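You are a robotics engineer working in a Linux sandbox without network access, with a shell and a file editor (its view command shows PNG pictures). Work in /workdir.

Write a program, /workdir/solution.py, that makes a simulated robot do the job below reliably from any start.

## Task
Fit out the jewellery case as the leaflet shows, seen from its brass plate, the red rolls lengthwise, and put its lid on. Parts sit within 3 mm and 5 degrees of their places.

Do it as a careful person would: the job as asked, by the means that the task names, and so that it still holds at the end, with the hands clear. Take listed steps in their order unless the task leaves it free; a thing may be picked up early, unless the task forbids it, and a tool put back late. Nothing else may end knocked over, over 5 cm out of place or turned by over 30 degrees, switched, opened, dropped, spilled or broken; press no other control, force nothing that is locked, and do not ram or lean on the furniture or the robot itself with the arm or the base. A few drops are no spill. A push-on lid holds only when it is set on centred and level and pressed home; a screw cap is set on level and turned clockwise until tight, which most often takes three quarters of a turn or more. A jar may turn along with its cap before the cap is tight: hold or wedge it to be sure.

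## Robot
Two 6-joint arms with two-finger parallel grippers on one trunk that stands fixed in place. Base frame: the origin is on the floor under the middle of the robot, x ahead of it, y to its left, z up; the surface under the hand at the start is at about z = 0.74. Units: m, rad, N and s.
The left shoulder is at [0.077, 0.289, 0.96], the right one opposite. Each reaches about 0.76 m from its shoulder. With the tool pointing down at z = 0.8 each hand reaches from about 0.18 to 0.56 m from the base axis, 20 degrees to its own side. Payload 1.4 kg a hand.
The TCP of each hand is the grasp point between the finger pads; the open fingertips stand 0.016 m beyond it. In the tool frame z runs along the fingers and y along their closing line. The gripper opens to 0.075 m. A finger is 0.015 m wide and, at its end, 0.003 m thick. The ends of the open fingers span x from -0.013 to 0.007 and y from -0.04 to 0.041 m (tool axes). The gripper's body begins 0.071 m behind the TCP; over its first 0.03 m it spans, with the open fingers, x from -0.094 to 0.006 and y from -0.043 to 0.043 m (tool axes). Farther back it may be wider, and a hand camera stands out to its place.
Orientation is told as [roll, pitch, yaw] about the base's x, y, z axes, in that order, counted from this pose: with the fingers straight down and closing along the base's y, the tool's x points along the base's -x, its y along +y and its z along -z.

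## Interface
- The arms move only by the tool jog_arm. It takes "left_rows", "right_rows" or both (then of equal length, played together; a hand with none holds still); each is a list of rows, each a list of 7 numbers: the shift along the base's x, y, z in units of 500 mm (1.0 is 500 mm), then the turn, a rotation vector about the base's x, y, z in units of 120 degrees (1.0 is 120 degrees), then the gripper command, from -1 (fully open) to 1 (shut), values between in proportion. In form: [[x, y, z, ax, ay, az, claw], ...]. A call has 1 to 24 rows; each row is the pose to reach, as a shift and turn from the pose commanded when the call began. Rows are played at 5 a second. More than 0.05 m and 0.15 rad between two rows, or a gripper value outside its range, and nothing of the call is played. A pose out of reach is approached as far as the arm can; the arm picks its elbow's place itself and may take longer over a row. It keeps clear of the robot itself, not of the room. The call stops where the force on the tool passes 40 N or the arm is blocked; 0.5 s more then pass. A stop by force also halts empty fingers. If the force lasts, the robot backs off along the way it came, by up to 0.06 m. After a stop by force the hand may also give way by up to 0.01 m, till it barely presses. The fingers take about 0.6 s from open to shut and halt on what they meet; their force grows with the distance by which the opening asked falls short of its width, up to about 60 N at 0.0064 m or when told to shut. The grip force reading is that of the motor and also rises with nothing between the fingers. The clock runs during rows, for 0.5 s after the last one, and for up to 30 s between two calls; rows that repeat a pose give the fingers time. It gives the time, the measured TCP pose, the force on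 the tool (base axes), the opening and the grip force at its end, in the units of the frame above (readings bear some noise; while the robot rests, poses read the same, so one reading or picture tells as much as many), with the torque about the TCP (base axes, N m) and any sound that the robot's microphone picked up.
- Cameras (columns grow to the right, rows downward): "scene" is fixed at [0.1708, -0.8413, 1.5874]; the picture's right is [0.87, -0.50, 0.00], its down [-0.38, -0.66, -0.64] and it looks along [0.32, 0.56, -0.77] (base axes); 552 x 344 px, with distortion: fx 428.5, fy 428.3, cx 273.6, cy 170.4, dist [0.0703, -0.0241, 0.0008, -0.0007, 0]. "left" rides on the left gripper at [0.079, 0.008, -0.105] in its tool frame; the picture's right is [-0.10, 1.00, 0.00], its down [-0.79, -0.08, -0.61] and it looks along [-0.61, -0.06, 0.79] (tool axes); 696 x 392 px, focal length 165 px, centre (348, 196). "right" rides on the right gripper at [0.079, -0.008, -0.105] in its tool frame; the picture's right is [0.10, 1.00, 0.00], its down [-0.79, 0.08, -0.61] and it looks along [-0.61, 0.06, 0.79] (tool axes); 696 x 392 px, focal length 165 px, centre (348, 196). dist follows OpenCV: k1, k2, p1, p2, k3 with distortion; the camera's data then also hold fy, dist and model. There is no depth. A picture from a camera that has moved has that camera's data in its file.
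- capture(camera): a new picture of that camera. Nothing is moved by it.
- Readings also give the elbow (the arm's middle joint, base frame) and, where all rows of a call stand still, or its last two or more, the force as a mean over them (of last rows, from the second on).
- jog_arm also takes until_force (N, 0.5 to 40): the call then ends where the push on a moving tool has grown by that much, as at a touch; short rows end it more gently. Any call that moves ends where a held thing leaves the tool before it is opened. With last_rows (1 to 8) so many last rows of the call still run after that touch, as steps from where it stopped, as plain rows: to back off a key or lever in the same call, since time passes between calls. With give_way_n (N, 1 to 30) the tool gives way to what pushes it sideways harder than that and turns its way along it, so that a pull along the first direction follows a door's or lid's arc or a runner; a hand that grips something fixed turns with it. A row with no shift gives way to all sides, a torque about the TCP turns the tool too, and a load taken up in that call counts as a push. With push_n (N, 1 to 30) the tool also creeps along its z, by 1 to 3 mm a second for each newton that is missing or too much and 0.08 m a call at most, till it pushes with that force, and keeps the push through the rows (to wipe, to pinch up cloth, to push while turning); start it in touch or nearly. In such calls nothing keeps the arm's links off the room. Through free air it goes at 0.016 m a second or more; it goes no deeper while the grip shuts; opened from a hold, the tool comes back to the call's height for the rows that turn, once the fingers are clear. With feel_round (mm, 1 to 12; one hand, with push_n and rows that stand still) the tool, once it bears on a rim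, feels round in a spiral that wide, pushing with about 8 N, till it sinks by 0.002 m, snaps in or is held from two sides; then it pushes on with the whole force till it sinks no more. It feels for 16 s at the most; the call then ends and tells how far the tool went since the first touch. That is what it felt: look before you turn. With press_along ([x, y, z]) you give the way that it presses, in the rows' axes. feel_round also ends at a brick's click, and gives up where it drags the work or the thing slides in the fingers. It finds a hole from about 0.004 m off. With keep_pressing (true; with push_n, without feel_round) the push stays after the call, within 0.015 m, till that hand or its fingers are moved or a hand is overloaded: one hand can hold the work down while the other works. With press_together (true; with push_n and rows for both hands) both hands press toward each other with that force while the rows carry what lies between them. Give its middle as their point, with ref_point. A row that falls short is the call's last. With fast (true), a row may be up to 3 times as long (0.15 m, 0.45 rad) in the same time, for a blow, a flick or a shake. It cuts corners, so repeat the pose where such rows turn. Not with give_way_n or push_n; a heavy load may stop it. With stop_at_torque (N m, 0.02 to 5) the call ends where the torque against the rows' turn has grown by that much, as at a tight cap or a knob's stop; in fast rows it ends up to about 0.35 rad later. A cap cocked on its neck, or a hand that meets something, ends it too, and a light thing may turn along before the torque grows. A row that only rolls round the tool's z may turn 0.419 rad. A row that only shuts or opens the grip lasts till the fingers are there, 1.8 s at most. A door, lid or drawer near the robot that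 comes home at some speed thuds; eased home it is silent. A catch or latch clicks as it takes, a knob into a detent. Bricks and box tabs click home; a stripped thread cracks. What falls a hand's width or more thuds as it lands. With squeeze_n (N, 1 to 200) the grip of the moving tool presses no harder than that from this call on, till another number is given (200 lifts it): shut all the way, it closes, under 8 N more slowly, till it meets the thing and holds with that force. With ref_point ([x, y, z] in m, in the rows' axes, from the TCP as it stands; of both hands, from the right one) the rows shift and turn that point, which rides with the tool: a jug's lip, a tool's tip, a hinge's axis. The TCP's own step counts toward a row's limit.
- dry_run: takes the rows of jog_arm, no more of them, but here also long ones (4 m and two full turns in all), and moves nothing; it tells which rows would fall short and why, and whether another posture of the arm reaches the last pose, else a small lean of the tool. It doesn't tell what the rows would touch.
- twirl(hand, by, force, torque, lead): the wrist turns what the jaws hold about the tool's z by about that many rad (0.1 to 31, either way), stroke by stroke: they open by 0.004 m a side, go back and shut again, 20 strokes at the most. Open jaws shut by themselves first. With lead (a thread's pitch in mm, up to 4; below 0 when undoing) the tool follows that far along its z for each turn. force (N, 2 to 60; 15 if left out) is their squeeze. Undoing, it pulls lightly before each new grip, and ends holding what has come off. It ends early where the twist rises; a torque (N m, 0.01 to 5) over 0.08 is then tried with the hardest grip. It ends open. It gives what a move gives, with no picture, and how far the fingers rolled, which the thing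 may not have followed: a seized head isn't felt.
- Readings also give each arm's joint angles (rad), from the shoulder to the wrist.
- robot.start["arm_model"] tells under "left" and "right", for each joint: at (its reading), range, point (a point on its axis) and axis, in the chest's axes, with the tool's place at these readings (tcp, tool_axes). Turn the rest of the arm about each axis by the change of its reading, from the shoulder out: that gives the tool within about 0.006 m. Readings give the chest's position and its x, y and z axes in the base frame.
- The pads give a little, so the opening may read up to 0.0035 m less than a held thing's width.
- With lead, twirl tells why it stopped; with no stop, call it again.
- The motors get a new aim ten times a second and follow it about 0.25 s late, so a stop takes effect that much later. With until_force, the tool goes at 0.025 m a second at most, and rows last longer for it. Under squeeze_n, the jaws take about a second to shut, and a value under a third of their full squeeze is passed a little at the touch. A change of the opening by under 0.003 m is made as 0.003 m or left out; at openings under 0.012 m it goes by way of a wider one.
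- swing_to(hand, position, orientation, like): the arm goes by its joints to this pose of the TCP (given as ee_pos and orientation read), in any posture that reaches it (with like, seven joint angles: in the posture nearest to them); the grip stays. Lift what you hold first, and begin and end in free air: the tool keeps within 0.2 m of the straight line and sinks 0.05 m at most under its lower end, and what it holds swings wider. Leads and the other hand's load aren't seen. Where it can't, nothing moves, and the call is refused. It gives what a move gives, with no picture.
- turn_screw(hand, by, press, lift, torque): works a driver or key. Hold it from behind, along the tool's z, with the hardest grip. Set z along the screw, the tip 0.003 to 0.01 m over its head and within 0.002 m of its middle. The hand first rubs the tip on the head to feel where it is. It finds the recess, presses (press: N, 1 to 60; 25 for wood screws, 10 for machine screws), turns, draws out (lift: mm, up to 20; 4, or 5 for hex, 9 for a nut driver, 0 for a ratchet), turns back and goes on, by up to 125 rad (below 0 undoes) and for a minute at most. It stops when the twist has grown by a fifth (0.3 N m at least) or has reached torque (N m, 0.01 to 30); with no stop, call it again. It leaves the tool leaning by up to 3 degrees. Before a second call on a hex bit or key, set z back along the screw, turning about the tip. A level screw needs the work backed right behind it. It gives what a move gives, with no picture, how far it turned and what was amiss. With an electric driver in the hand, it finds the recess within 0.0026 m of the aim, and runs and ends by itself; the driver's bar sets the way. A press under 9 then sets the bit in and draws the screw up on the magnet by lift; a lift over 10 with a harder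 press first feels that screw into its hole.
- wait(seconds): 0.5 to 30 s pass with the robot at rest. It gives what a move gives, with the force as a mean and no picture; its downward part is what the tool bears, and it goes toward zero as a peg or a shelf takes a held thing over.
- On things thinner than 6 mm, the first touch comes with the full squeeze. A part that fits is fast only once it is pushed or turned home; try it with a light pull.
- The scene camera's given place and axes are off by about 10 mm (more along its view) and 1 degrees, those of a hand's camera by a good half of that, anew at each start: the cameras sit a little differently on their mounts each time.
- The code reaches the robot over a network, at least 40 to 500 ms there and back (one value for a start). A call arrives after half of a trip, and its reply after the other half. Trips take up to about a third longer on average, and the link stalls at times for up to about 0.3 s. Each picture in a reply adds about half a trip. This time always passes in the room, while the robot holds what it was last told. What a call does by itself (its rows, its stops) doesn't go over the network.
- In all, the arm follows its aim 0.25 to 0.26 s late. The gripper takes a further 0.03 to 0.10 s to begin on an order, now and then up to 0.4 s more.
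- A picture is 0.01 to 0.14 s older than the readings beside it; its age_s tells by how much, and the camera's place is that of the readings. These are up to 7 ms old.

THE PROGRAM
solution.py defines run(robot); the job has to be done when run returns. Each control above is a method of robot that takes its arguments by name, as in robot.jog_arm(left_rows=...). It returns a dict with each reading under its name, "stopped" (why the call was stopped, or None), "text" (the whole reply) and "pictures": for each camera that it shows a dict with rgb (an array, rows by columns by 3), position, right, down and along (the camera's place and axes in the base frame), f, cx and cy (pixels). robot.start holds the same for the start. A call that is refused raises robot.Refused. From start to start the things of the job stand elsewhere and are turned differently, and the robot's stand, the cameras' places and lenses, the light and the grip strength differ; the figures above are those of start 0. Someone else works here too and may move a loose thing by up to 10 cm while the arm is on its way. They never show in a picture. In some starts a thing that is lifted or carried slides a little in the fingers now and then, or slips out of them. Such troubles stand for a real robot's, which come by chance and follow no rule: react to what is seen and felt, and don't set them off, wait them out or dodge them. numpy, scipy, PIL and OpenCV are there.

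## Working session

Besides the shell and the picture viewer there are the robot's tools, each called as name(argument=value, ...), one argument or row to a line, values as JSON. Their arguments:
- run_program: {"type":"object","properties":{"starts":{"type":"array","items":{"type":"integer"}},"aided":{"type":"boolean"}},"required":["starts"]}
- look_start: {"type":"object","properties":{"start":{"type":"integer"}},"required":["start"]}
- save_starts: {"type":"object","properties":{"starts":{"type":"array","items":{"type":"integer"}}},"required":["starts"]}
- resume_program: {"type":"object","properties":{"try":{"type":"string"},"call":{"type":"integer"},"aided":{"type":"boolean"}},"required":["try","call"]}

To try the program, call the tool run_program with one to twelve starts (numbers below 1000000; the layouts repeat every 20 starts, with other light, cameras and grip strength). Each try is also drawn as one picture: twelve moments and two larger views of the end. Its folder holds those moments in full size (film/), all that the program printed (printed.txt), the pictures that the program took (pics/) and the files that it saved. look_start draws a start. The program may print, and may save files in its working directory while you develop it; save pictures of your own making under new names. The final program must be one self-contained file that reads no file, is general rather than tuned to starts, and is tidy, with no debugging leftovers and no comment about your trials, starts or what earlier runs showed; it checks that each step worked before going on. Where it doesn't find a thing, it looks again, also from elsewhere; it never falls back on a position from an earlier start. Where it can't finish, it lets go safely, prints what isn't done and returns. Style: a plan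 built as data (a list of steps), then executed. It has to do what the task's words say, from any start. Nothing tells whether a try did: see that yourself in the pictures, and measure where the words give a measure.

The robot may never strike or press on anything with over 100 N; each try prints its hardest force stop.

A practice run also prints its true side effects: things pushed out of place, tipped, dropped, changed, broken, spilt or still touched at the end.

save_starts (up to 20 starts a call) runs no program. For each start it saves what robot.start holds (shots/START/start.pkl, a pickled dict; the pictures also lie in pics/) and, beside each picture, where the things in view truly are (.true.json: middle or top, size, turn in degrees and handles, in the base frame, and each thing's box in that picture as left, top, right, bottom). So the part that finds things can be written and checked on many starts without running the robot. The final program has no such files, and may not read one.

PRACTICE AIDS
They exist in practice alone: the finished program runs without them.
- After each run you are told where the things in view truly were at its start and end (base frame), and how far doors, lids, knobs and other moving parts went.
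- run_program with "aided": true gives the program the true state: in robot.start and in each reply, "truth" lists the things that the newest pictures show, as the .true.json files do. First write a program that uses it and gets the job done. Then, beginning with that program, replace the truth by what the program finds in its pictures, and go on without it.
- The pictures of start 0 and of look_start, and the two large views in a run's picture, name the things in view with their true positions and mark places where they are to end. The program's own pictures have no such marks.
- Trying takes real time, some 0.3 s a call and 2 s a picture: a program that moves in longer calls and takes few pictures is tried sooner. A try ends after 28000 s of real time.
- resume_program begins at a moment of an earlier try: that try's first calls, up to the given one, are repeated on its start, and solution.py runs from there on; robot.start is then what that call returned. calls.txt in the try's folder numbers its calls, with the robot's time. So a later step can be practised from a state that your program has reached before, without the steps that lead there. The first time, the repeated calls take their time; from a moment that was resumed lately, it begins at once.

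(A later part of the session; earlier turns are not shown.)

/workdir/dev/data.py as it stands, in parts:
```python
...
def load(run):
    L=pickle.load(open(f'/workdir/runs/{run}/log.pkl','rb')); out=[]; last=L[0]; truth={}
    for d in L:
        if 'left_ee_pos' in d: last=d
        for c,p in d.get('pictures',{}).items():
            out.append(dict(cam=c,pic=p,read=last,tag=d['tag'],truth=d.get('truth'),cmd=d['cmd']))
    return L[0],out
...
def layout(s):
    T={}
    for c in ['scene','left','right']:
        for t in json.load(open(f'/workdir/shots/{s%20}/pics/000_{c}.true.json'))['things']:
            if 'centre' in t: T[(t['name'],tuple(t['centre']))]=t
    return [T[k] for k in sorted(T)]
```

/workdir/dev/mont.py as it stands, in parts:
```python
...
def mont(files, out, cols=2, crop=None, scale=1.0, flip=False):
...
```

View /workdir/v/a.png

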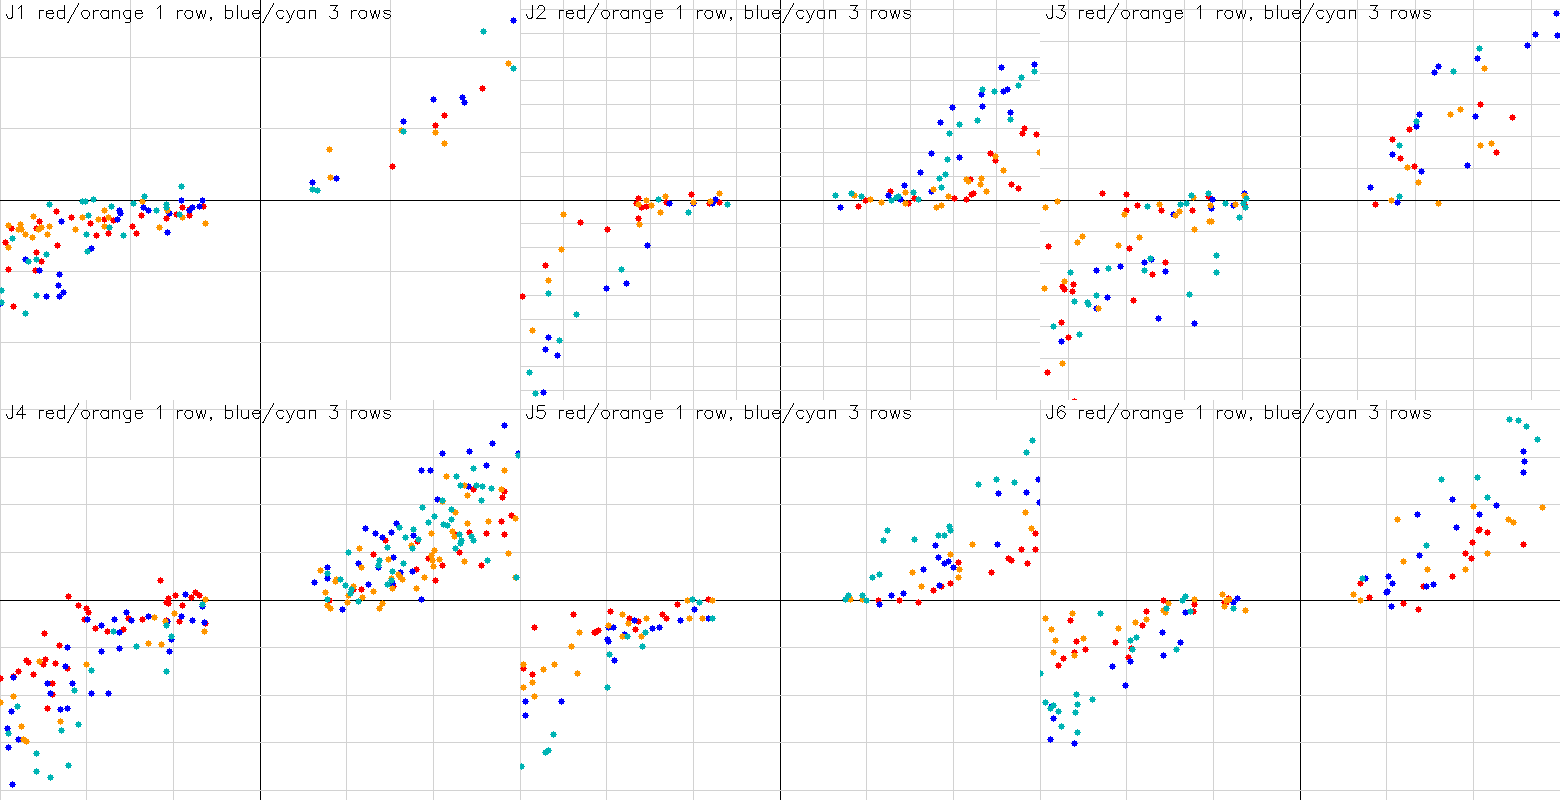

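```bash
cd /workdir; ls; ls dev src runs; cat src/a_geom.py
```

```text
dev
pics
runs
shots
solution.py
src
start0
v
dev:
base.py
base2.py
casedims.py
caseviews.pkl
collect.py
data.py
feas.py
fingers.py
kcal.py
kin0.py
lens.py
mont.py
mounts.pkl
plot.py
vis0.py

runs:
002_start16
003_start9
004_start3
004_start9
005_start0
005_start12
005_start13
005_start14
005_start15
005_start17
005_start18
005_start19
005_start2
005_start3
005_start4
005_start7
006_start5
006_start8

src:
a_geom.py
import itertools
import math
from dataclasses import dataclass, field

import cv2
import numpy as np
from scipy import ndimage
from scipy.optimize import least_squares
from scipy.spatial.transform import Rotation

MM = 0.001
DEG = math.pi / 180
TABLE_Z = 0.74
UP = np.array([0.0, 0.0, 1.0])
TOOL_DOWN = np.diag([-1.0, 1.0, -1.0])


# ---------------------------------------------------------------- geometry

def rot(vector):
    return cv2.Rodrigues(np.asarray(vector, float))[0]


def rotvec(matrix):
    return Rotation.from_matrix(matrix).as_rotvec()


def frame(position=(0, 0, 0), matrix=None):
    pose = np.eye(4)
    pose[:3, 3] = position
    if matrix is not None:
        pose[:3, :3] = matrix
    return pose


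def upright(x, y, z, yaw=0.0):
    return frame((x, y, z), rot((0, 0, yaw)))


def inverse(pose):
    return frame(-pose[:3, :3].T @ pose[:3, 3], pose[:3, :3].T)


def apply(pose, points):
    return np.asarray(points, float) @ pose[:3, :3].T + pose[:3, 3]


def nudge(twist):
    """The pose of a shift and a rotation vector, six numbers in all."""
    return frame(twist[:3], rot(twist[3:]))


def twist_of(pose):
    return np.concatenate([pose[:3, 3], rotvec(pose[:3, :3])])


def shifted(pose, shift):
    return frame(pose[:3, 3] + shift, pose[:3, :3])


def raised(pose, height):
    return shifted(pose, UP * height)


def yaw_of(pose):
    return math.atan2(pose[1, 0], pose[0, 0])


def tilt_of(pose):
    return math.acos(np.clip(pose[2, 2], -1, 1))


def unit(vectors):
    return vectors / np.maximum(np.linalg.norm(vectors, axis=-1, keepdims=True), 1e-12)


def wrap(angle, period=2 * math.pi):
    return (angle + period / 2) % period - period / 2


class Kinematics:
    """Forward and closed-form inverse kinematics of one arm, from the robot's own arm model."""

    JOINTS = [0, 1, 3, 4, 5, 6]
    HOME = np.array([0, 0, 1, 1, 1, 0]) * math.pi / 2    # arm ahead, tool straight down

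    def __init__(self, model, chest):
        self.zero = np.array(model["at"])[self.JOINTS]
        self.limits = np.array(model["range"])[self.JOINTS]
        self.points = np.array(model["point"])[self.JOINTS] + chest
        self.axes = unit(np.array(model["axis"])[self.JOINTS])
        self.tool = frame(np.array(model["tcp"]) + chest, rot(rotvec(np.array(model["tool_axes"]).T)))
        self.tool, self.axes, self.points = self.chain(self.HOME)
        self.zero = self.HOME
        self.base = self.points[0]
        wrist = np.array([*self.points[5, :2], self.points[4, 2]])
        self.wrist_in_tool = apply(inverse(self.tool), wrist)
        self.links = [(b - a)[[0, 2]] for a, b in zip(self.points[1:4], [*self.points[2:4], wrist])]

    def chain(self, q):
        """The tool's pose, and each joint's axis and a point on it."""
        matrix, shift, axes, points = np.eye(3), np.zeros(3), [], []
        for axis, point, angle in zip(self.axes, self.points, q - self.zero):
            axes.append(matrix @ axis)
            points.append(matrix @ point + shift)
            matrix = matrix @ rot(axis * angle)
            shift = points[-1] - matrix @ point
        return frame(shift, matrix) @ self.tool, np.array(axes), np.array(points)

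    def forward(self, q):
        return self.chain(q)[0]

    def jacobian(self, q):
        pose, axes, points = self.chain(q)
        return np.vstack([np.cross(axes, pose[:3, 3] - points).T, axes.T])

    def solve(self, pose):
        """Joint angles with the elbow up, or None where the pose is too far away."""
        wrist = apply(pose, self.wrist_in_tool) - self.base
        bearing = math.atan2(wrist[1], wrist[0])
        local = rot((0, 0, -bearing)) @ pose[:3, :3] @ self.tool[:3, :3].T
        pitch = math.atan2(local[0, 2], local[2, 2])
        side = -math.asin(np.clip(local[1, 2], -1, 1))
        roll = math.atan2(local[1, 0], local[1, 1])
        upper, fore, hand = (math.hypot(*link) for link in self.links)
        shoulder = self.points[1] - self.base
        out = math.hypot(wrist[0], wrist[1]) - shoulder[0] + hand * math.sin(pitch)
        high = wrist[2] - shoulder[2] + hand * math.cos(pitch)
        cosine = (out ** 2 + high ** 2 - upper ** 2 - fore ** 2) / (2 * upper * fore)
        if abs(cosine) >= 1:
            return None
        bend = math.acos(cosine)
        lean = math.atan2(out, high) - math.atan2(fore * math.sin(bend), upper + fore * cosine)
        q2 = lean - math.atan2(*self.links[0])
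        q3 = lean + bend - math.atan2(*self.links[1]) - q2
        return self.HOME + [bearing * np.sign(self.axes[0, 2]), q2, q3, pitch - q2 - q3,
                            side * np.sign(self.axes[4, 0]), roll * np.sign(self.axes[5, 2])]

    def margin(self, q):
        """How far, in rad, the joints are from their limits and the elbow from straight."""
        if q is None:
            return -1.0
        bend = q[2] - self.HOME[2] + math.atan2(*self.links[1]) - math.atan2(*self.links[0])
        return min((q - self.limits[:, 0]).min(), (self.limits[:, 1] - q).min(), 0.6 * (bend - 0.35))
```

```bash
cd /workdir; cat dev/vis0.py; echo -------; cat dev/data.py; echo ------; cat dev/mont.py
```

```text
import sys; sys.path.insert(0,'/workdir/src'); sys.path.insert(0,'/workdir/dev')
from a_geom import *
from data import *
from base import rpy
LUM=np.array([0.45,0.45,0.1])
def campose(p): return frame(p['position'],rot(rotvec(np.array([p['right'],p['down'],p['along']]).T)))
def toolpose(r,h): return frame(r[h+'_ee_pos'],rpy(*r[h+'_orientation']))
def proj(P,f=165.4,c=(347.5,195.5)): return P[...,:2]/np.maximum(P[...,2:],1e-3)*f+c
def sample(img,uv): return cv2.remap(img,uv[...,0].astype(np.float32),uv[...,1].astype(np.float32),cv2.INTER_CUBIC,borderMode=cv2.BORDER_REPLICATE)
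def seg(a,b,inward,col,n=None,trim=0.0015,step=0.003):
    a=np.array(a,float);b=np.array(b,float);L=np.linalg.norm(b-a)
    t=np.linspace(trim/L,1-trim/L,n)[:,None] if n>1 else np.array([[0.5]])
    return np.hstack([a+(b-a)*t,np.tile(np.r_[(b-a)/L,inward,col],(len(t),1))])
def blocked(eye,P,boxes):
    d=eye-P; d=np.where(abs(d)<1e-9,1e-9,d)
    t0=(boxes[None,:,0]+2e-4-P[:,None])/d[:,None]; t1=(boxes[None,:,1]-2e-4-P[:,None])/d[:,None]
    lo=np.minimum(t0,t1).max(2); hi=np.maximum(t0,t1).min(2)
    return ((lo<hi)&(hi>0)&(lo<1)).any(1)
def measure(img,T,E,reach,minstep=3.0):
    P=apply(T,E[:,:3]); uv=proj(P); t=unit(proj(P+E[:,3:6]@T[:3,:3].T*1e-4)-uv); i=proj(P+E[:,6:9]@T[:3,:3].T*1e-4)-uv
    n=np.c_[-t[:,1],t[:,0]]; n*=np.sign((n*i).sum(1))[:,None]
    s=np.arange(-reach-1.5,reach+1.51,0.5)
    prof=sum(sample(img,uv[:,None]+s[None,:,None]*n[:,None]+k*t[:,None]) for k in (-1,0,1))/3
    v=(prof*E[:,None,9:12]).sum(2); g=(v[:,3:]-v[:,:-3])/1.5; s=(s[3:]+s[:-3])/2
    pk=(g[:,1:-1]>=g[:,:-2])&(g[:,1:-1]>g[:,2:])&(g[:,1:-1]>minstep)
    sc=pk*np.sqrt(np.maximum(g[:,1:-1],0))*np.exp(-0.5*(s[1:-1]/(reach*0.8))**2); k=sc.argmax(1)+1; r=np.arange(len(E))
    a,b,c=g[r,k-1],g[r,k],g[r,k+1]; d=s[k]+0.25*(a-c)/np.minimum(a-2*b+c,-1e-6)
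    ok=(sc.max(1)>0)&(P[:,2]>0.02)&(uv>4).all(1)&(uv<(691,387)).all(1)
    return uv+np.where(ok,d,0)[:,None]*n,n,ok
def draw(img,pts,box=None,S=5,cols=((0,255,0),(255,0,0),(0,255,255))):
    if box is None:
        a=np.vstack(pts); lo=np.clip(a.min(0)-15,0,(680,380)).astype(int); hi=np.clip(a.max(0)+15,10,(696,392)).astype(int); box=(*lo,*hi)
        S=min(780/(hi[0]-lo[0]),520/(hi[1]-lo[1]))
    im=cv2.resize(np.clip(img,0,255).astype(np.uint8)[box[1]:box[3],box[0]:box[2]],None,fx=S,fy=S,interpolation=cv2.INTER_CUBIC)
    for P,c in zip(pts,cols):
        for u in P: cv2.circle(im,tuple(np.round(((u-box[:2]+0.5)*S-0.5)*16).astype(int).tolist()),18,c,-1,cv2.LINE_AA,4)
    return im
def handmask(mount,w):
    m=np.zeros((392,696),np.uint8); T=inverse(mount)
    for s in (-1,1):
        for part in ([(7,0,16),(7,2.5,16),(-6,0,16),(7,7.5,-13),(7,0,-13),(-27,0,-13)],[(7,7.5,-13),(7,0,-13),(-27,0,-13),(7,26,-56),(7,0,-56),(-70,0,-56)]):
            P=np.array(part)*MM; P[:,1]=s*(P[:,1]+w/2); cv2.fillConvexPoly(m,cv2.convexHull(np.round(proj(apply(T,P))).astype(np.int32)),1)
    P=np.array([(x,y,z) for x,y,z in itertools.product((0.009,-0.09),(-0.066,0.066),(-0.055,-0.09))]); P=proj(apply(T,P)); P=np.vstack([P,[(200,500),(500,500)]])
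    cv2.fillConvexPoly(m,cv2.convexHull(np.round(P).astype(np.int32)),1)
    return cv2.dilate(m,np.ones((7,7),np.uint8))>0
def inmask(m,uv): u=np.clip(np.round(uv),0,(695,391)).astype(int); return m[u[:,1],u[:,0]]
def rect(x0,x1,y0,y1,z,col,step=0.004,sides='abcd',n=None):
    nx,ny=n
    S=dict(a=((x0,y0,z),(x1,y0,z),(0,1,0),col,nx),b=((x0,y1,z),(x1,y1,z),(0,-1,0),col,nx),c=((x0,y0,z),(x0,y1,z),(1,0,0),col,ny),d=((x1,y0,z),(x1,y1,z),(-1,0,0),col,ny))
    return [seg(*S[k]) for k in sides]
def fitpose(img,T,E,boxes,mask,reaches=(8,6,4,3,3,2,2),prior=(0.02,0.1)):
    T0=T
    for reach in reaches:
        uv,n,ok=measure(img,T,E,reach); ok&=~inmask(mask,uv)&~blocked(inverse(T)[:3,3],E[:,:3],boxes)
        r=least_squares(lambda v:np.r_[((proj(apply(T0@nudge(v[:6]),E[ok,:3]))-uv[ok])*n[ok]).sum(1)+v[6],0.3*v[:6]/np.repeat(prior,3)],np.r_[twist_of(inverse(T0)@T),-0.2],loss='cauchy',f_scale=reach/3,x_scale=[.001]*3+[.01]*3+[1])
        T=T0@nudge(r.x[:6])
    return T,(abs(r.fun[:-6])<0.6).mean() if ok.any() else 0,ok.sum()
def wb(img):
    g=np.median(img[:170].reshape(-1,3)/np.maximum(img[:170].reshape(-1,3).mean(1,keepdims=True),1),0); return (img/g).astype(np.float32)
def bundle(views,model,x,free,iters=3,reach=2):
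    for it in range(iters):
        E,B=model(x); H=np.zeros((len(free)+1,)*2); g=np.zeros(len(free)+1); allr=[]
        dE=[(model(x+np.eye(len(x))[j]*0.01)[0][:,:3]) for j in free]
        for v in views:
            v['T'],_,_=fitpose(v['img'],v['T'],E,B,v['mask'],(reach,)); T=v['T']
            uv,n,ok=measure(v['img'],T,E,reach); ok&=~inmask(v['mask'],uv)&~blocked(inverse(T)[:3,3],E[:,:3],B)
            f=lambda T,P:((proj(apply(T,P[ok]))-uv[ok])*n[ok]).sum(1)
            r=f(T,E[:,:3]); w=1/(1+(r/0.35)**2)
            Jp=np.array([(f(T@nudge(np.eye(6)[j]*1e-5),E[:,:3])-r)/1e-5 for j in range(6)]).T
            Jx=np.array([(f(T,P)-r)/0.01 for P in dE]+[np.ones(len(r))]).T
            A=np.linalg.solve(Jp.T@(w[:,None]*Jp),Jp.T*w); Jx=Jx-Jp@(A@Jx); r2=r-Jp@(A@r)
            H+=Jx.T@(w[:,None]*Jx); g+=Jx.T@(w*r2); allr.append(r)
        d=-np.linalg.solve(H+1e-3*np.eye(len(g)),g); x=x.copy(); x[free]+=d[:-1]*1.3; print(x.round(2),'bloom',d[-1].round(2),np.median(abs(np.concatenate(allr))).round(3))
    return x
def show(v,E,B):
    T=v['T']; uv=proj(apply(T,E[:,:3])); ok=~inmask(v['mask'],uv)&~blocked(inverse(T)[:3,3],E[:,:3],B)
    return draw(v['img'],[uv[ok]])
-------
import sys,pickle,glob
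sys.path.insert(0,'/workdir/dev')
import numpy as np
np.set_printoptions(suppress=True,linewidth=200,precision=4)
from mont import mont
def load(run):
    L=pickle.load(open(f'/workdir/runs/{run}/log.pkl','rb')); out=[]; last=L[0]; truth={}
    for d in L:
        if 'left_ee_pos' in d: last=d
        for c,p in d.get('pictures',{}).items():
            out.append(dict(cam=c,pic=p,read=last,tag=d['tag'],truth=d.get('truth'),cmd=d['cmd']))
    return L[0],out
S5=[0,2,3,4,7,12,13,14,15,17,18,19]
import json
def layout(s):
    T={}
    for c in ['scene','left','right']:
        for t in json.load(open(f'/workdir/shots/{s%20}/pics/000_{c}.true.json'))['things']:
            if 'centre' in t: T[(t['name'],tuple(t['centre']))]=t
    return [T[k] for k in sorted(T)]
------
import sys
from PIL import Image
def mont(files, out, cols=2, crop=None, scale=1.0, flip=False):
    ims=[]
    for f in files:
        im=Image.open(f).convert('RGB') if isinstance(f,str) else Image.fromarray(f)
        if crop: im=im.crop(crop)
        if flip: im=im.rotate(180)
        ims.append(im.resize((int(im.width*scale),int(im.height*scale)),Image.BICUBIC))
    w,h=max(i.width for i in ims),max(i.height for i in ims)
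    W=Image.new('RGB',(w*cols,h*((len(ims)+cols-1)//cols)))
    for i,im in enumerate(ims): W.paste(im,(w*(i%cols),h*(i//cols)))
    W.save(out)
```

```bash
cd /workdir; cat dev/fingers.py; echo -------; cat dev/kcal.py; echo ------; cat dev/base.py; echo -----; cat dev/collect.py
```

```text
from vis0 import *
ims=[];M={'left':[],'right':[]}
for s in S5:
    st,P=load(f'005_start{s}')
    for h in M:
        Q=[p for p in P if p['cam']==h]
        M[h]+=[twist_of(inverse(toolpose(p['read'],h))@campose(p['pic'])) for p in Q]
        ims.append((s,h,np.mean([p['pic']['rgb'] for p in Q if p['tag']!='shut'],0).astype(np.float32),[p['pic']['rgb'] for p in Q if p['tag']=='shut'][0].astype(np.float32)))
for h in M: print(h,np.mean(M[h],0),np.std(M[h],0)); M[h]=nudge(np.mean(M[h],0))
def model(x,w):
    xf,t0,x1,t1,z1,x2,t2,xb,x3=x*MM; zt=0.016; E=[]
    for s in (-1,1):
        y=lambda t:s*(w/2+t)
        E+=[seg((xf,y(t0),zt),(x1,y(t1),z1),(0,-s,0),-LUM,8,0.003),seg((x1,y(t1),z1),(x2,y(t2),-0.04),(0,-s,0),-LUM,12,0.003)]
        if w>0.03: E+=[seg((xb,y(0),zt),(x3,y(0),-0.02),(0,s,0),-LUM,12,0.003),seg((xf,y(0),zt),(xb,y(0),zt),(0,s,0),-LUM,2,0.003)]
        E+=[seg((xf,y(0),zt),(xf,y(t0),zt),(0,0,-1),-LUM,1)]*2
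    return np.vstack(E)
x=np.array([5,3,6,9,-3,6,25,-4,-35.]); mt=np.zeros((len(ims),6))
for k,(s,h,im,sh) in enumerate(ims):
    g=im@LUM; dark=g<0.5*(np.median(g[100:150,300:400])+np.median(g[300:330,320:380])); tips=[]
    for a,b in ((270,345),(350,430)):
        ys,xs=np.nonzero(dark[145:230,a:b]); tips.append((xs[ys==ys.min()].mean()+a,ys.min()+144.3))
    mt[k,:3]=least_squares(lambda t:(proj(apply(inverse(M[h]@frame(t)),[(0.005,-0.039,0.016),(0.005,0.039,0.016)]))-tips).ravel(),np.zeros(3)).x
for reach in (14,8,4,2,2):
    ms=[[measure(i,inverse(M[h]@nudge(mt[k])),model(x,w),reach,6) for i,w in ((im,0.075),(sh,0.0))] for k,(s,h,im,sh) in enumerate(ims)]
    def res(v):
        R=[]; m=v[10:].reshape(-1,6); Es=[model(v[:9],w)[:,:3] for w in (0.075,v[9]*MM)]
        for k,(s,h,im,sh) in enumerate(ims):
            T=inverse(M[h]@nudge(m[k]))
            for E,(uv,n,ok) in zip(Es,ms[k]): R.append((((proj(apply(T,E))-uv)*n).sum(1))[ok]/0.3)
            R.append(m[k]/[.005,.005,.007,.01,.01,.01]*0.7)
        return np.concatenate(R)
    r=least_squares(res,np.r_[x,0,mt.ravel()],loss='soft_l1',x_scale=np.r_[np.ones(10),np.full(mt.size,1e-3)],max_nfev=15)
    x=r.x[:9];mt=r.x[10:].reshape(-1,6); print(r.x[:10].round(2),np.median(abs(r.fun))*0.3)
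print((mt*1e3).mean(0).round(1),(mt*1e3).std(0).round(1))
pickle.dump((M,x,{(s,h):M[h]@nudge(mt[k]) for k,(s,h,_,_) in enumerate(ims)}),open('dev/mounts.pkl','wb'))
mont([draw(ims[k][2+j]*1.5,[proj(apply(inverse(M[ims[k][1]]@nudge(mt[k])),model(x,w)[:,:3]))],(240,140,460,300),3.5) for k in (4,17) for j,w in enumerate((0.075,0))],'v/a.png')
-------
from vis0 import *
V=pickle.load(open('dev/caseviews.pkl','rb'))
def grav(K,q):
    T,A,P=K.chain(q); pts=[(P[1]+P[2])/2,(P[2]+P[3])/2,P[4],P[5],apply(T,(-0.04,0,-0.08))]; ms=[1.47,0.98,0.47,0.4,0.7]
    return np.array([sum(m*np.cross(p-P[j],(0,0,-9.81))@A[j] for i,(p,m) in enumerate(zip(pts,ms)) if i+1>=j) for j in range(6)])
if __name__=='__main__':
  for s in S5:
    vs=[v for v in V if v['s']==s and v['h']=='right' and v['q']>0.7]; K=Kinematics(vs[0]['model'],np.array([0,0,.96]))
    M,_,MT=pickle.load(open('dev/mounts.pkl','rb')); D=[]
    for v in vs:
        q=K.solve(v['tool']); true=v['W']@inverse(v['T'])@inverse(MT[s,'right']); qt=K.solve(true); qc=K.solve(frame(*v['cmd'])); q=q if q is not None else K.solve(shifted(v['tool'],(-.0005,0,0)))
        v.update(qq=q,true=true,e=qc-q,g=grav(K,q))
        if s in (7,15): print('  ',((true[:3,3]-v['tool'][:3,3])*1e3).round(1),np.degrees(rotvec(true[:3,:3]@v['tool'][:3,:3].T)).round(1),(v['e']*1e3).round(0),v['g'].round(1))
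    out=[]
    for mode in range(3):
      def f(z):
        R=[]
        for v in vs:
            T=K.forward(v['qq']+z[:6]+(mode>0)*z[15:21]*v['g']+(mode>1)*z[21:27]*np.tanh(v['e']/0.008))@nudge(z[6:12]); W=v['W']@upright(z[12],z[13],0,z[14])
            R.append(twist_of(inverse(W)@T@MT[s,'right']@v['T'])/np.repeat([.001,.005],3))
        return np.r_[np.concatenate(R),z/np.r_[[.04]*6,[.002]*3,[.02]*3,.0005,.0005,.006,[.003]*3,[.01]*3,[.005]*6]]
      r=least_squares(f,np.zeros(27)); e=r.fun[:-27].reshape(-1,6); out.append(np.r_[e[:,:3].std(),e[:,3:].std()*.005/DEG].round(2))
      if mode==0: z=r.x
    print(s,len(vs),(z[:12]*1e3).round(0),*out)
------
import math, pickle, time
import numpy as np
import cv2
from scipy.spatial.transform import Rotation as Rot

DOWN = np.diag([-1.0, 1.0, -1.0])
def rv(v): return Rot.from_rotvec(v).as_matrix()
def lg(R): return Rot.from_matrix(R).as_rotvec()
def rpy(r, p, y): return Rot.from_euler('xyz', [r, p, y]).as_matrix() @ DOWN
def to_rpy(R): return Rot.from_matrix(R @ DOWN).as_euler('xyz')

class Dev:
    def __init__(s, robot):
        s.r = robot; s.last = robot.start; s.log = []
        s.cmd = {h: s.pose(h) for h in ('left', 'right')}
        s.g = {'left': -1.0, 'right': -1.0}
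        s.keep('start', robot.start)
    def keep(s, tag, rep, **kw):
        d = dict(rep); d['tag'] = tag; d['cmd'] = dict(s.cmd); d.update(kw); s.log.append(d)
        if 'left_ee_pos' in rep: s.last = rep
        return rep
    def pose(s, h): return np.array(s.last[h + '_ee_pos']), rpy(*s.last[h + '_orientation'])
    def move(s, h, p=None, R=None, g=None, step=0.03, astep=0.12, hold=0, tag='move', quiet=False, **kw):
        p0, R0 = s.cmd[h]
        p = p0 if p is None else np.array(p, float); R = R0 if R is None else R
        if g is not None: s.g[h] = g
        d = p - p0; w = lg(R @ R0.T)
        n = max(1, math.ceil(np.linalg.norm(d) / step), math.ceil(np.linalg.norm(w) / astep))
        fr = [(i + 1) / n for i in range(n)] + [1.0] * hold; done = 0.0
        while fr:
            part, fr = fr[:24], fr[24:]
            rows = [[*map(float, d * (f - done) / 0.5), *map(float, w * (f - done) / math.radians(120)), s.g[h]] for f in part]
            rep = s.r.jog_arm(**{h + '_rows': rows}, **kw); done = part[-1]
            s.cmd[h] = (p0 + d * done, rv(w * done) @ R0)
            s.keep(tag, rep)
            if rep['stopped']: print('STOP', rep['stopped']); break
        q, Q = s.pose(h)
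        if not quiet: print(tag, h, 't', rep['t'], 'cmd', p.round(4), 'err mm', ((q - p) * 1e3).round(1), 'deg', np.degrees(lg(Q @ R.T)).round(2), 'F', rep[h + '_wrist_force'], 'w', rep[h + '_grip_width'], rep[h + '_finger_force'])
        return rep
    def cap(s, c, tag='cap'):
        return s.keep(tag, s.r.capture(camera=c))
    def save(s): pickle.dump(s.log, open('log.pkl', 'wb'))
-----

def view_pose(K, target, dist, heading, lean, ray=0.2):
    best=None
    for extra in np.arange(0,1.0,0.05):
        b=math.atan2(target[1]-K.base[1],target[0]-K.base[0])
        R=rot(np.array([math.sin(b),-math.cos(b),0])*extra)@rpy(lean[0],lean[1],b+heading)
        d=R@np.array([-math.sin(ray),0,math.cos(ray)])
        p=np.array(target)-d*dist-R@np.array([0.079,0,-0.105])
        p[2]=max(p[2],0.83)
        T=frame(p,R)
        if K.margin(K.solve(T))>0.08: return T
def go(D,K,h,T,tag):
    if T is None: print('none',tag); return
    q0=K.solve(frame(*D.cmd[h])); q1=K.solve(T)
    if K.margin(q1)<0: print('unreach',tag,q1); return
    n=max(2,math.ceil(max(abs(q1-q0).max()/0.09, np.linalg.norm(rotvec(T[:3,:3]@D.cmd[h][1].T))/0.09,np.linalg.norm(T[:3,3]-D.cmd[h][0])/0.035)))
    Ts=[raised(K.forward(q0+(q1-q0)*i/n),(0.04 if n>6 and T[2,3]<0.9 else 0)*math.sin(math.pi*i/n)) for i in range(1,n+1)]+[T]*2
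    while Ts:
        part,Ts=Ts[:24],Ts[24:]; p0,R0=D.cmd[h]
        rows=[[*map(float,(t[:3,3]-p0)/0.5),*map(float,lg(t[:3,:3]@R0.T)/math.radians(120)),D.g[h]] for t in part]
        rep=D.r.jog_arm(**{h+'_rows':rows}); D.cmd[h]=(part[-1][:3,3],part[-1][:3,:3]); D.keep('move',rep)
        if rep['stopped']: print(tag,rep['stopped'])
    if tag: D.cap(h,tag)
def run(robot):
    D=Dev(robot); K={h:Kinematics(robot.start['arm_model'][h],np.array([0,0,0.96])) for h in ('left','right')}
    def truth(name):
        out={}
        for d in D.log:
            for t in d.get('truth',[]):
                if name in t['name']: out[tuple(t['centre'])]=t
        return list(out.values())
    try:
        h='left'; go(D,K[h],h,frame((0.28,0.42,0.97),rpy(0,0,0)),None)
        h='right';k=K[h]
        for p,pi,y in (((0.38,-0.14,0.98),0,0),((0.52,-0.14,1.0),-0.3,0),((0.52,-0.5,1.0),-0.3,0),((0.38,-0.5,0.98),0,0)):
            go(D,k,h,frame(p,rpy(0,pi,y)),'survey')
        c=truth('walnut')[-1]['centre']
        for dist,hd,lean in ((0.24,0,(0,0)),(0.22,-1.2,(0,0)),(0.22,-0.6,(0.3,-0.3)),(0.24,0,(0,-0.6)),(0.22,0.6,(-0.3,-0.3)),(0.22,1.2,(0,0)),(0.19,0,(0,0))):
            go(D,k,h,view_pose(k,c,dist,hd,lean),'case')
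        c=truth('lid')[-1]['centre']
        go(D,k,h,view_pose(k,c,0.24,0,(0,0)),'lid')
        for t in sorted(truth(' pad')+truth('cushion'),key=lambda t:t['centre'][1]):
            if t['centre'][1]<0: go(D,k,h,view_pose(k,t['centre'],0.18,0,(0,0),0.35),'pad')
        D.g[h]=1.0
        go(D,k,h,frame((0.3,-0.45,0.95),rpy(0,0,0)),'shut')
        h='left';k=K[h]
        for p,pi,y in (((0.38,0.15,0.98),0,0),((0.52,0.15,1.0),-0.3,0)):
            go(D,k,h,frame(p,rpy(0,pi,y)),'survey')
        c=truth('walnut')[-1]['centre']
        for dist,hd,lean in ((0.28,0,(0,0)),(0.26,-1.0,(0,0)),(0.26,1.0,(0,0))):
            go(D,k,h,view_pose(k,c,dist,hd,lean),'case')
        c=np.mean([t['centre'] for t in truth('t divider')[-2:]+truth('g divider')[-1:]],0)
        for dist,hd,lean in ((0.22,0,(0,0)),(0.2,-1.0,(0,0)),(0.18,-1.2,(0,-0.3))):
            go(D,k,h,view_pose(k,c,dist,hd,lean),'rack')
        for t in sorted(truth(' pad')+truth('cushion'),key=lambda t:t['centre'][1]):
            if t['centre'][1]>=0: go(D,k,h,view_pose(k,t['centre'],0.18,0,(0,-0.5),0.35),'pad')
        D.g[h]=1.0
        go(D,k,h,frame((0.3,0.4,0.95),rpy(0,0,0)),'shut')
        D.cap('scene','scene')
    finally:
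        D.save()
```

```bash
cd /workdir; cat dev/casedims.py; python -c "
import sys; sys.path.insert(0,'dev')
from data import *
for t in layout(0): print(t)
st,P=load('005_start7')
print([(p['cam'],p['tag']) for p in P])
mont([p['pic']['rgb'] for p in P if p['tag']=='survey'],'v/a.png',cols=2)
"
```

```text
from vis0 import *
M,_,MT=pickle.load(open('dev/mounts.pkl','rb'))
WAL=np.array([0.6,-0.8,-0.6])
def model(x):
    ax,ay,hw,cx,cy,dx,dy,hl,hf,sw,sx=x*MM; E=[];B=[]
    for s in (-1,1):
        y0,y1=sorted((s*dy,s*cy))
        for (a,b),sd in zip(((-dx,-sx-sw),(-sx+sw,sx-sw),(sx+sw,dx)),('abd','abcd','abc')):
            E+=rect(a,b,y0,y1,hl,LUM,sides=sd,n=(10,2)); B.append(((a,y0,0),(b,y1,hl)))
        x0,x1=sorted((s*dx,s*cx))
        for (a,b),sd in zip(((-dy,-sw),(sw,dy)),('bcd','acd')):
            E+=rect(x0,x1,a,b,hl,LUM,sides=sd,n=(2,10)); B.append(((x0,a,0),(x1,b,hl)))
        y0,y1=sorted((s*cy,s*ay)); B.append(((-ax,y0,0),(ax,y1,hw)))
        x0,x1=sorted((s*cx,s*ax)); B.append(((x0,-ay,0),(x1,ay,hw)))
    E+=rect(-ax,ax,-ay,ay,hw,np.array([1.5,-1,-.5]),n=(25,18))
    E+=rect(-dx,dx,-dy,dy,hf,np.array([0,0.2,0.8]),n=(20,14))
    E+=rect(-ax,ax,-ay,ay,0,-LUM,n=(12,8))
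    return np.vstack(E),np.array(B)
x=np.array([99,69.5,24,90,60.5,86,56.5,31,6,3.2,29.5])
if __name__=='__main__':
  E,B=model(x); views=[]
  for s in S5:
    st,P=load(f'005_start{s}'); c=[t for t in st['truth'] if 'walnut' in t['name']][0]; W=upright(*c['centre'][:2],0.74,c['yaw']*DEG)
    for p in P:
        if p['tag']!='case': continue
        h=p['cam']; img=wb(p['pic']['rgb'].astype(np.float32)); mask=handmask(MT[s,h],0.075); tool=campose(p['pic'])@inverse(M[h]); T=inverse(tool@MT[s,h])@W
        g=cv2.GaussianBlur(img,(0,0),1.0); feat=np.clip((g[...,0]-g[...,2])/(g.sum(2)+20),-0.01,0.05)-0.025; feat[mask]=0
        G=np.array([(a,b,0.026) for a in np.linspace(-.125,.125,40) for b in np.linspace(-.095,.095,30)]); sg=np.where((abs(G[:,0])<.099)&(abs(G[:,1])<.07),1,-1.)
        best=max(((sample(feat,proj(apply(frame(matrix=rot((a,b,0)))@T,G))[None])[0]@sg,a,b) for a in np.arange(-.12,.12,.008) for b in np.arange(-.12,.12,.008)))
        T1=frame(matrix=rot((*best[1:],0)))@T
        T1,q,n=max((fitpose(img,T1@upright(0,0,0,y),E,B,mask) for y in (-0.07,0,0.07)),key=lambda r:r[1]*r[2])
        views.append(dict(s=s,h=h,img=img,mask=mask,T=T1,q=q,n=n,tool=tool,W=W,cmd=p['cmd'][h],model=st['arm_model'][h]))
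  print(np.array([v['q'] for v in views]).round(2))
  good=[v for v in views if v['q']>0.5]
  x=bundle(good,model,x,[1,2,3,4,5,6,7,8,9,10],5); E,B=model(x)
  for v in views: v['T'],v['q'],v['n']=fitpose(v['img'],v['T'],E,B,v['mask'])
  print(np.array([v['q'] for v in views]).round(2))
  mont([show(views[i],E,B) for i in (21,23,46,88)],'v/a.png')
  pickle.dump([{k:v[k] for k in v if k not in('img','mask')} for v in views],open('dev/caseviews.pkl','wb'))
{'name': 'blue stud pad', 'centre': [0.318, -0.071, 0.757], 'size': [0.053, 0.053, 0.034], 'yaw': -97.0, 'tilt': 0, 'foot_top_z': [0.74, 0.774], 'box': [361, 114, 397, 150]}
{'name': 'blue stud pad', 'centre': [0.335, -0.262, 0.757], 'size': [0.053, 0.053, 0.034], 'yaw': -90.0, 'tilt': 0, 'foot_top_z': [0.74, 0.774], 'box': [260, 115, 296, 150]}
{'name': 'divider rack', 'centre': [0.505, -0.012, 0.746], 'size': [0.1, 0.104, 0.012], 'yaw': -75.0, 'tilt': 0, 'foot_top_z': [0.74, 0.752], 'box': [363, 180, 401, 212]}
{'name': 'glazed case lid', 'centre': [0.59, -0.501, 0.764], 'size': [0.198, 0.139, 0.048], 'yaw': -92.0, 'tilt': 0, 'foot_top_z': [0.74, 0.788], 'box': [140, 194, 238, 238]}
{'name': 'green brooch cushion', 'centre': [0.431, 0.165, 0.757], 'size': [0.053, 0.053, 0.034], 'yaw': 15.0, 'tilt': 0, 'foot_top_z': [0.74, 0.774], 'box': [440, 171, 470, 195]}
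{'name': 'long divider', 'centre': [0.543, -0.001, 0.757], 'size': [0.179, 0.005, 0.024], 'yaw': -75.0, 'tilt': 0, 'foot_top_z': [0.745, 0.769], 'box': [353, 209, 384, 220]}
{'name': 'red ring pad', 'centre': [0.314, -0.506, 0.757], 'size': [0.053, 0.053, 0.034], 'yaw': -25.0, 'tilt': 0, 'foot_top_z': [0.74, 0.774], 'box': [87, 80, 153, 130]}
{'name': 'red ring pad', 'centre': [0.332, 0.049, 0.757], 'size': [0.053, 0.053, 0.034], 'yaw': 151.0, 'tilt': 0, 'foot_top_z': [0.74, 0.774], 'box': [410, 124, 449, 160]}
{'name': 'short divider', 'centre': [0.466, -0.022, 0.757], 'size': [0.12, 0.005, 0.024], 'yaw': -75.0, 'tilt': 0, 'foot_top_z': [0.745, 0.769], 'box': [360, 184, 407, 198]}
{'name': 'short divider', 'centre': [0.505, -0.012, 0.757], 'size': [0.12, 0.005, 0.024], 'yaw': -75.0, 'tilt': 0, 'foot_top_z': [0.745, 0.769], 'box': [361, 199, 384, 209]}
{'name': 'walnut jewellery case', 'centre': [0.523, -0.246, 0.755], 'size': [0.198, 0.14, 0.031], 'yaw': 67.0, 'tilt': 0, 'foot_top_z': [0.74, 0.771], 'box': [257, 166, 342, 230]}
[('scene', 'start'), ('right', 'start'), ('left', 'start'), ('right', 'survey'), ('right', 'survey'), ('right', 'case'), ('right', 'case'), ('right', 'case'), ('right', 'case'), ('right', 'case'), ('right', 'case'), ('right', 'case'), ('right', 'lid'), ('right', 'pad'), ('right', 'pad'), ('right', 'shut'), ('left', 'survey'), ('left', 'case'), ('left', 'case'), ('left', 'case'), ('left', 'rack'), ('left', 'rack'), ('left', 'rack'), ('left', 'pad'), ('left', 'pad'), ('left', 'pad'), ('left', 'shut'), ('scene', 'scene')]
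```

View /workdir/start0/pics/000_scene.png

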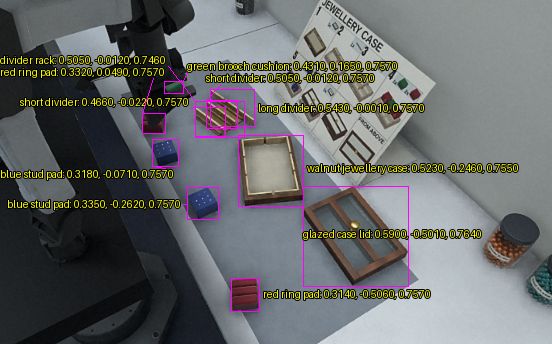

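View /workdir/v/a.png

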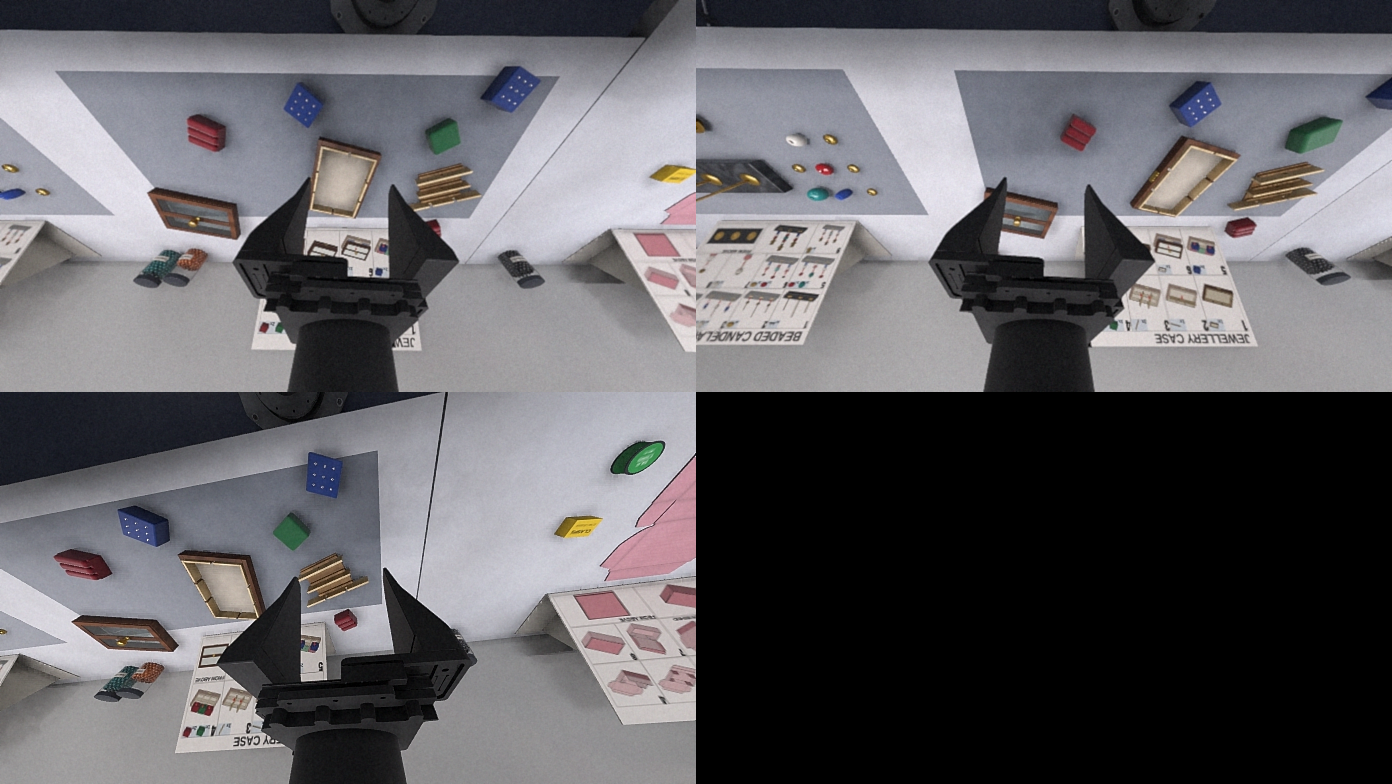

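```bash
cd /workdir; python -c "
import sys; sys.path.insert(0,'dev')
from data import *
ims=[]
for s in (7,13):
  st,P=load(f'005_start{s}')
  ims+=[p['pic']['rgb'] for p in P if p['tag'] in ('rack','lid')]
mont(ims,'v/b.png',cols=2,crop=(200,0,500,170),scale=2.6)
"
```

```text
(no output)
```

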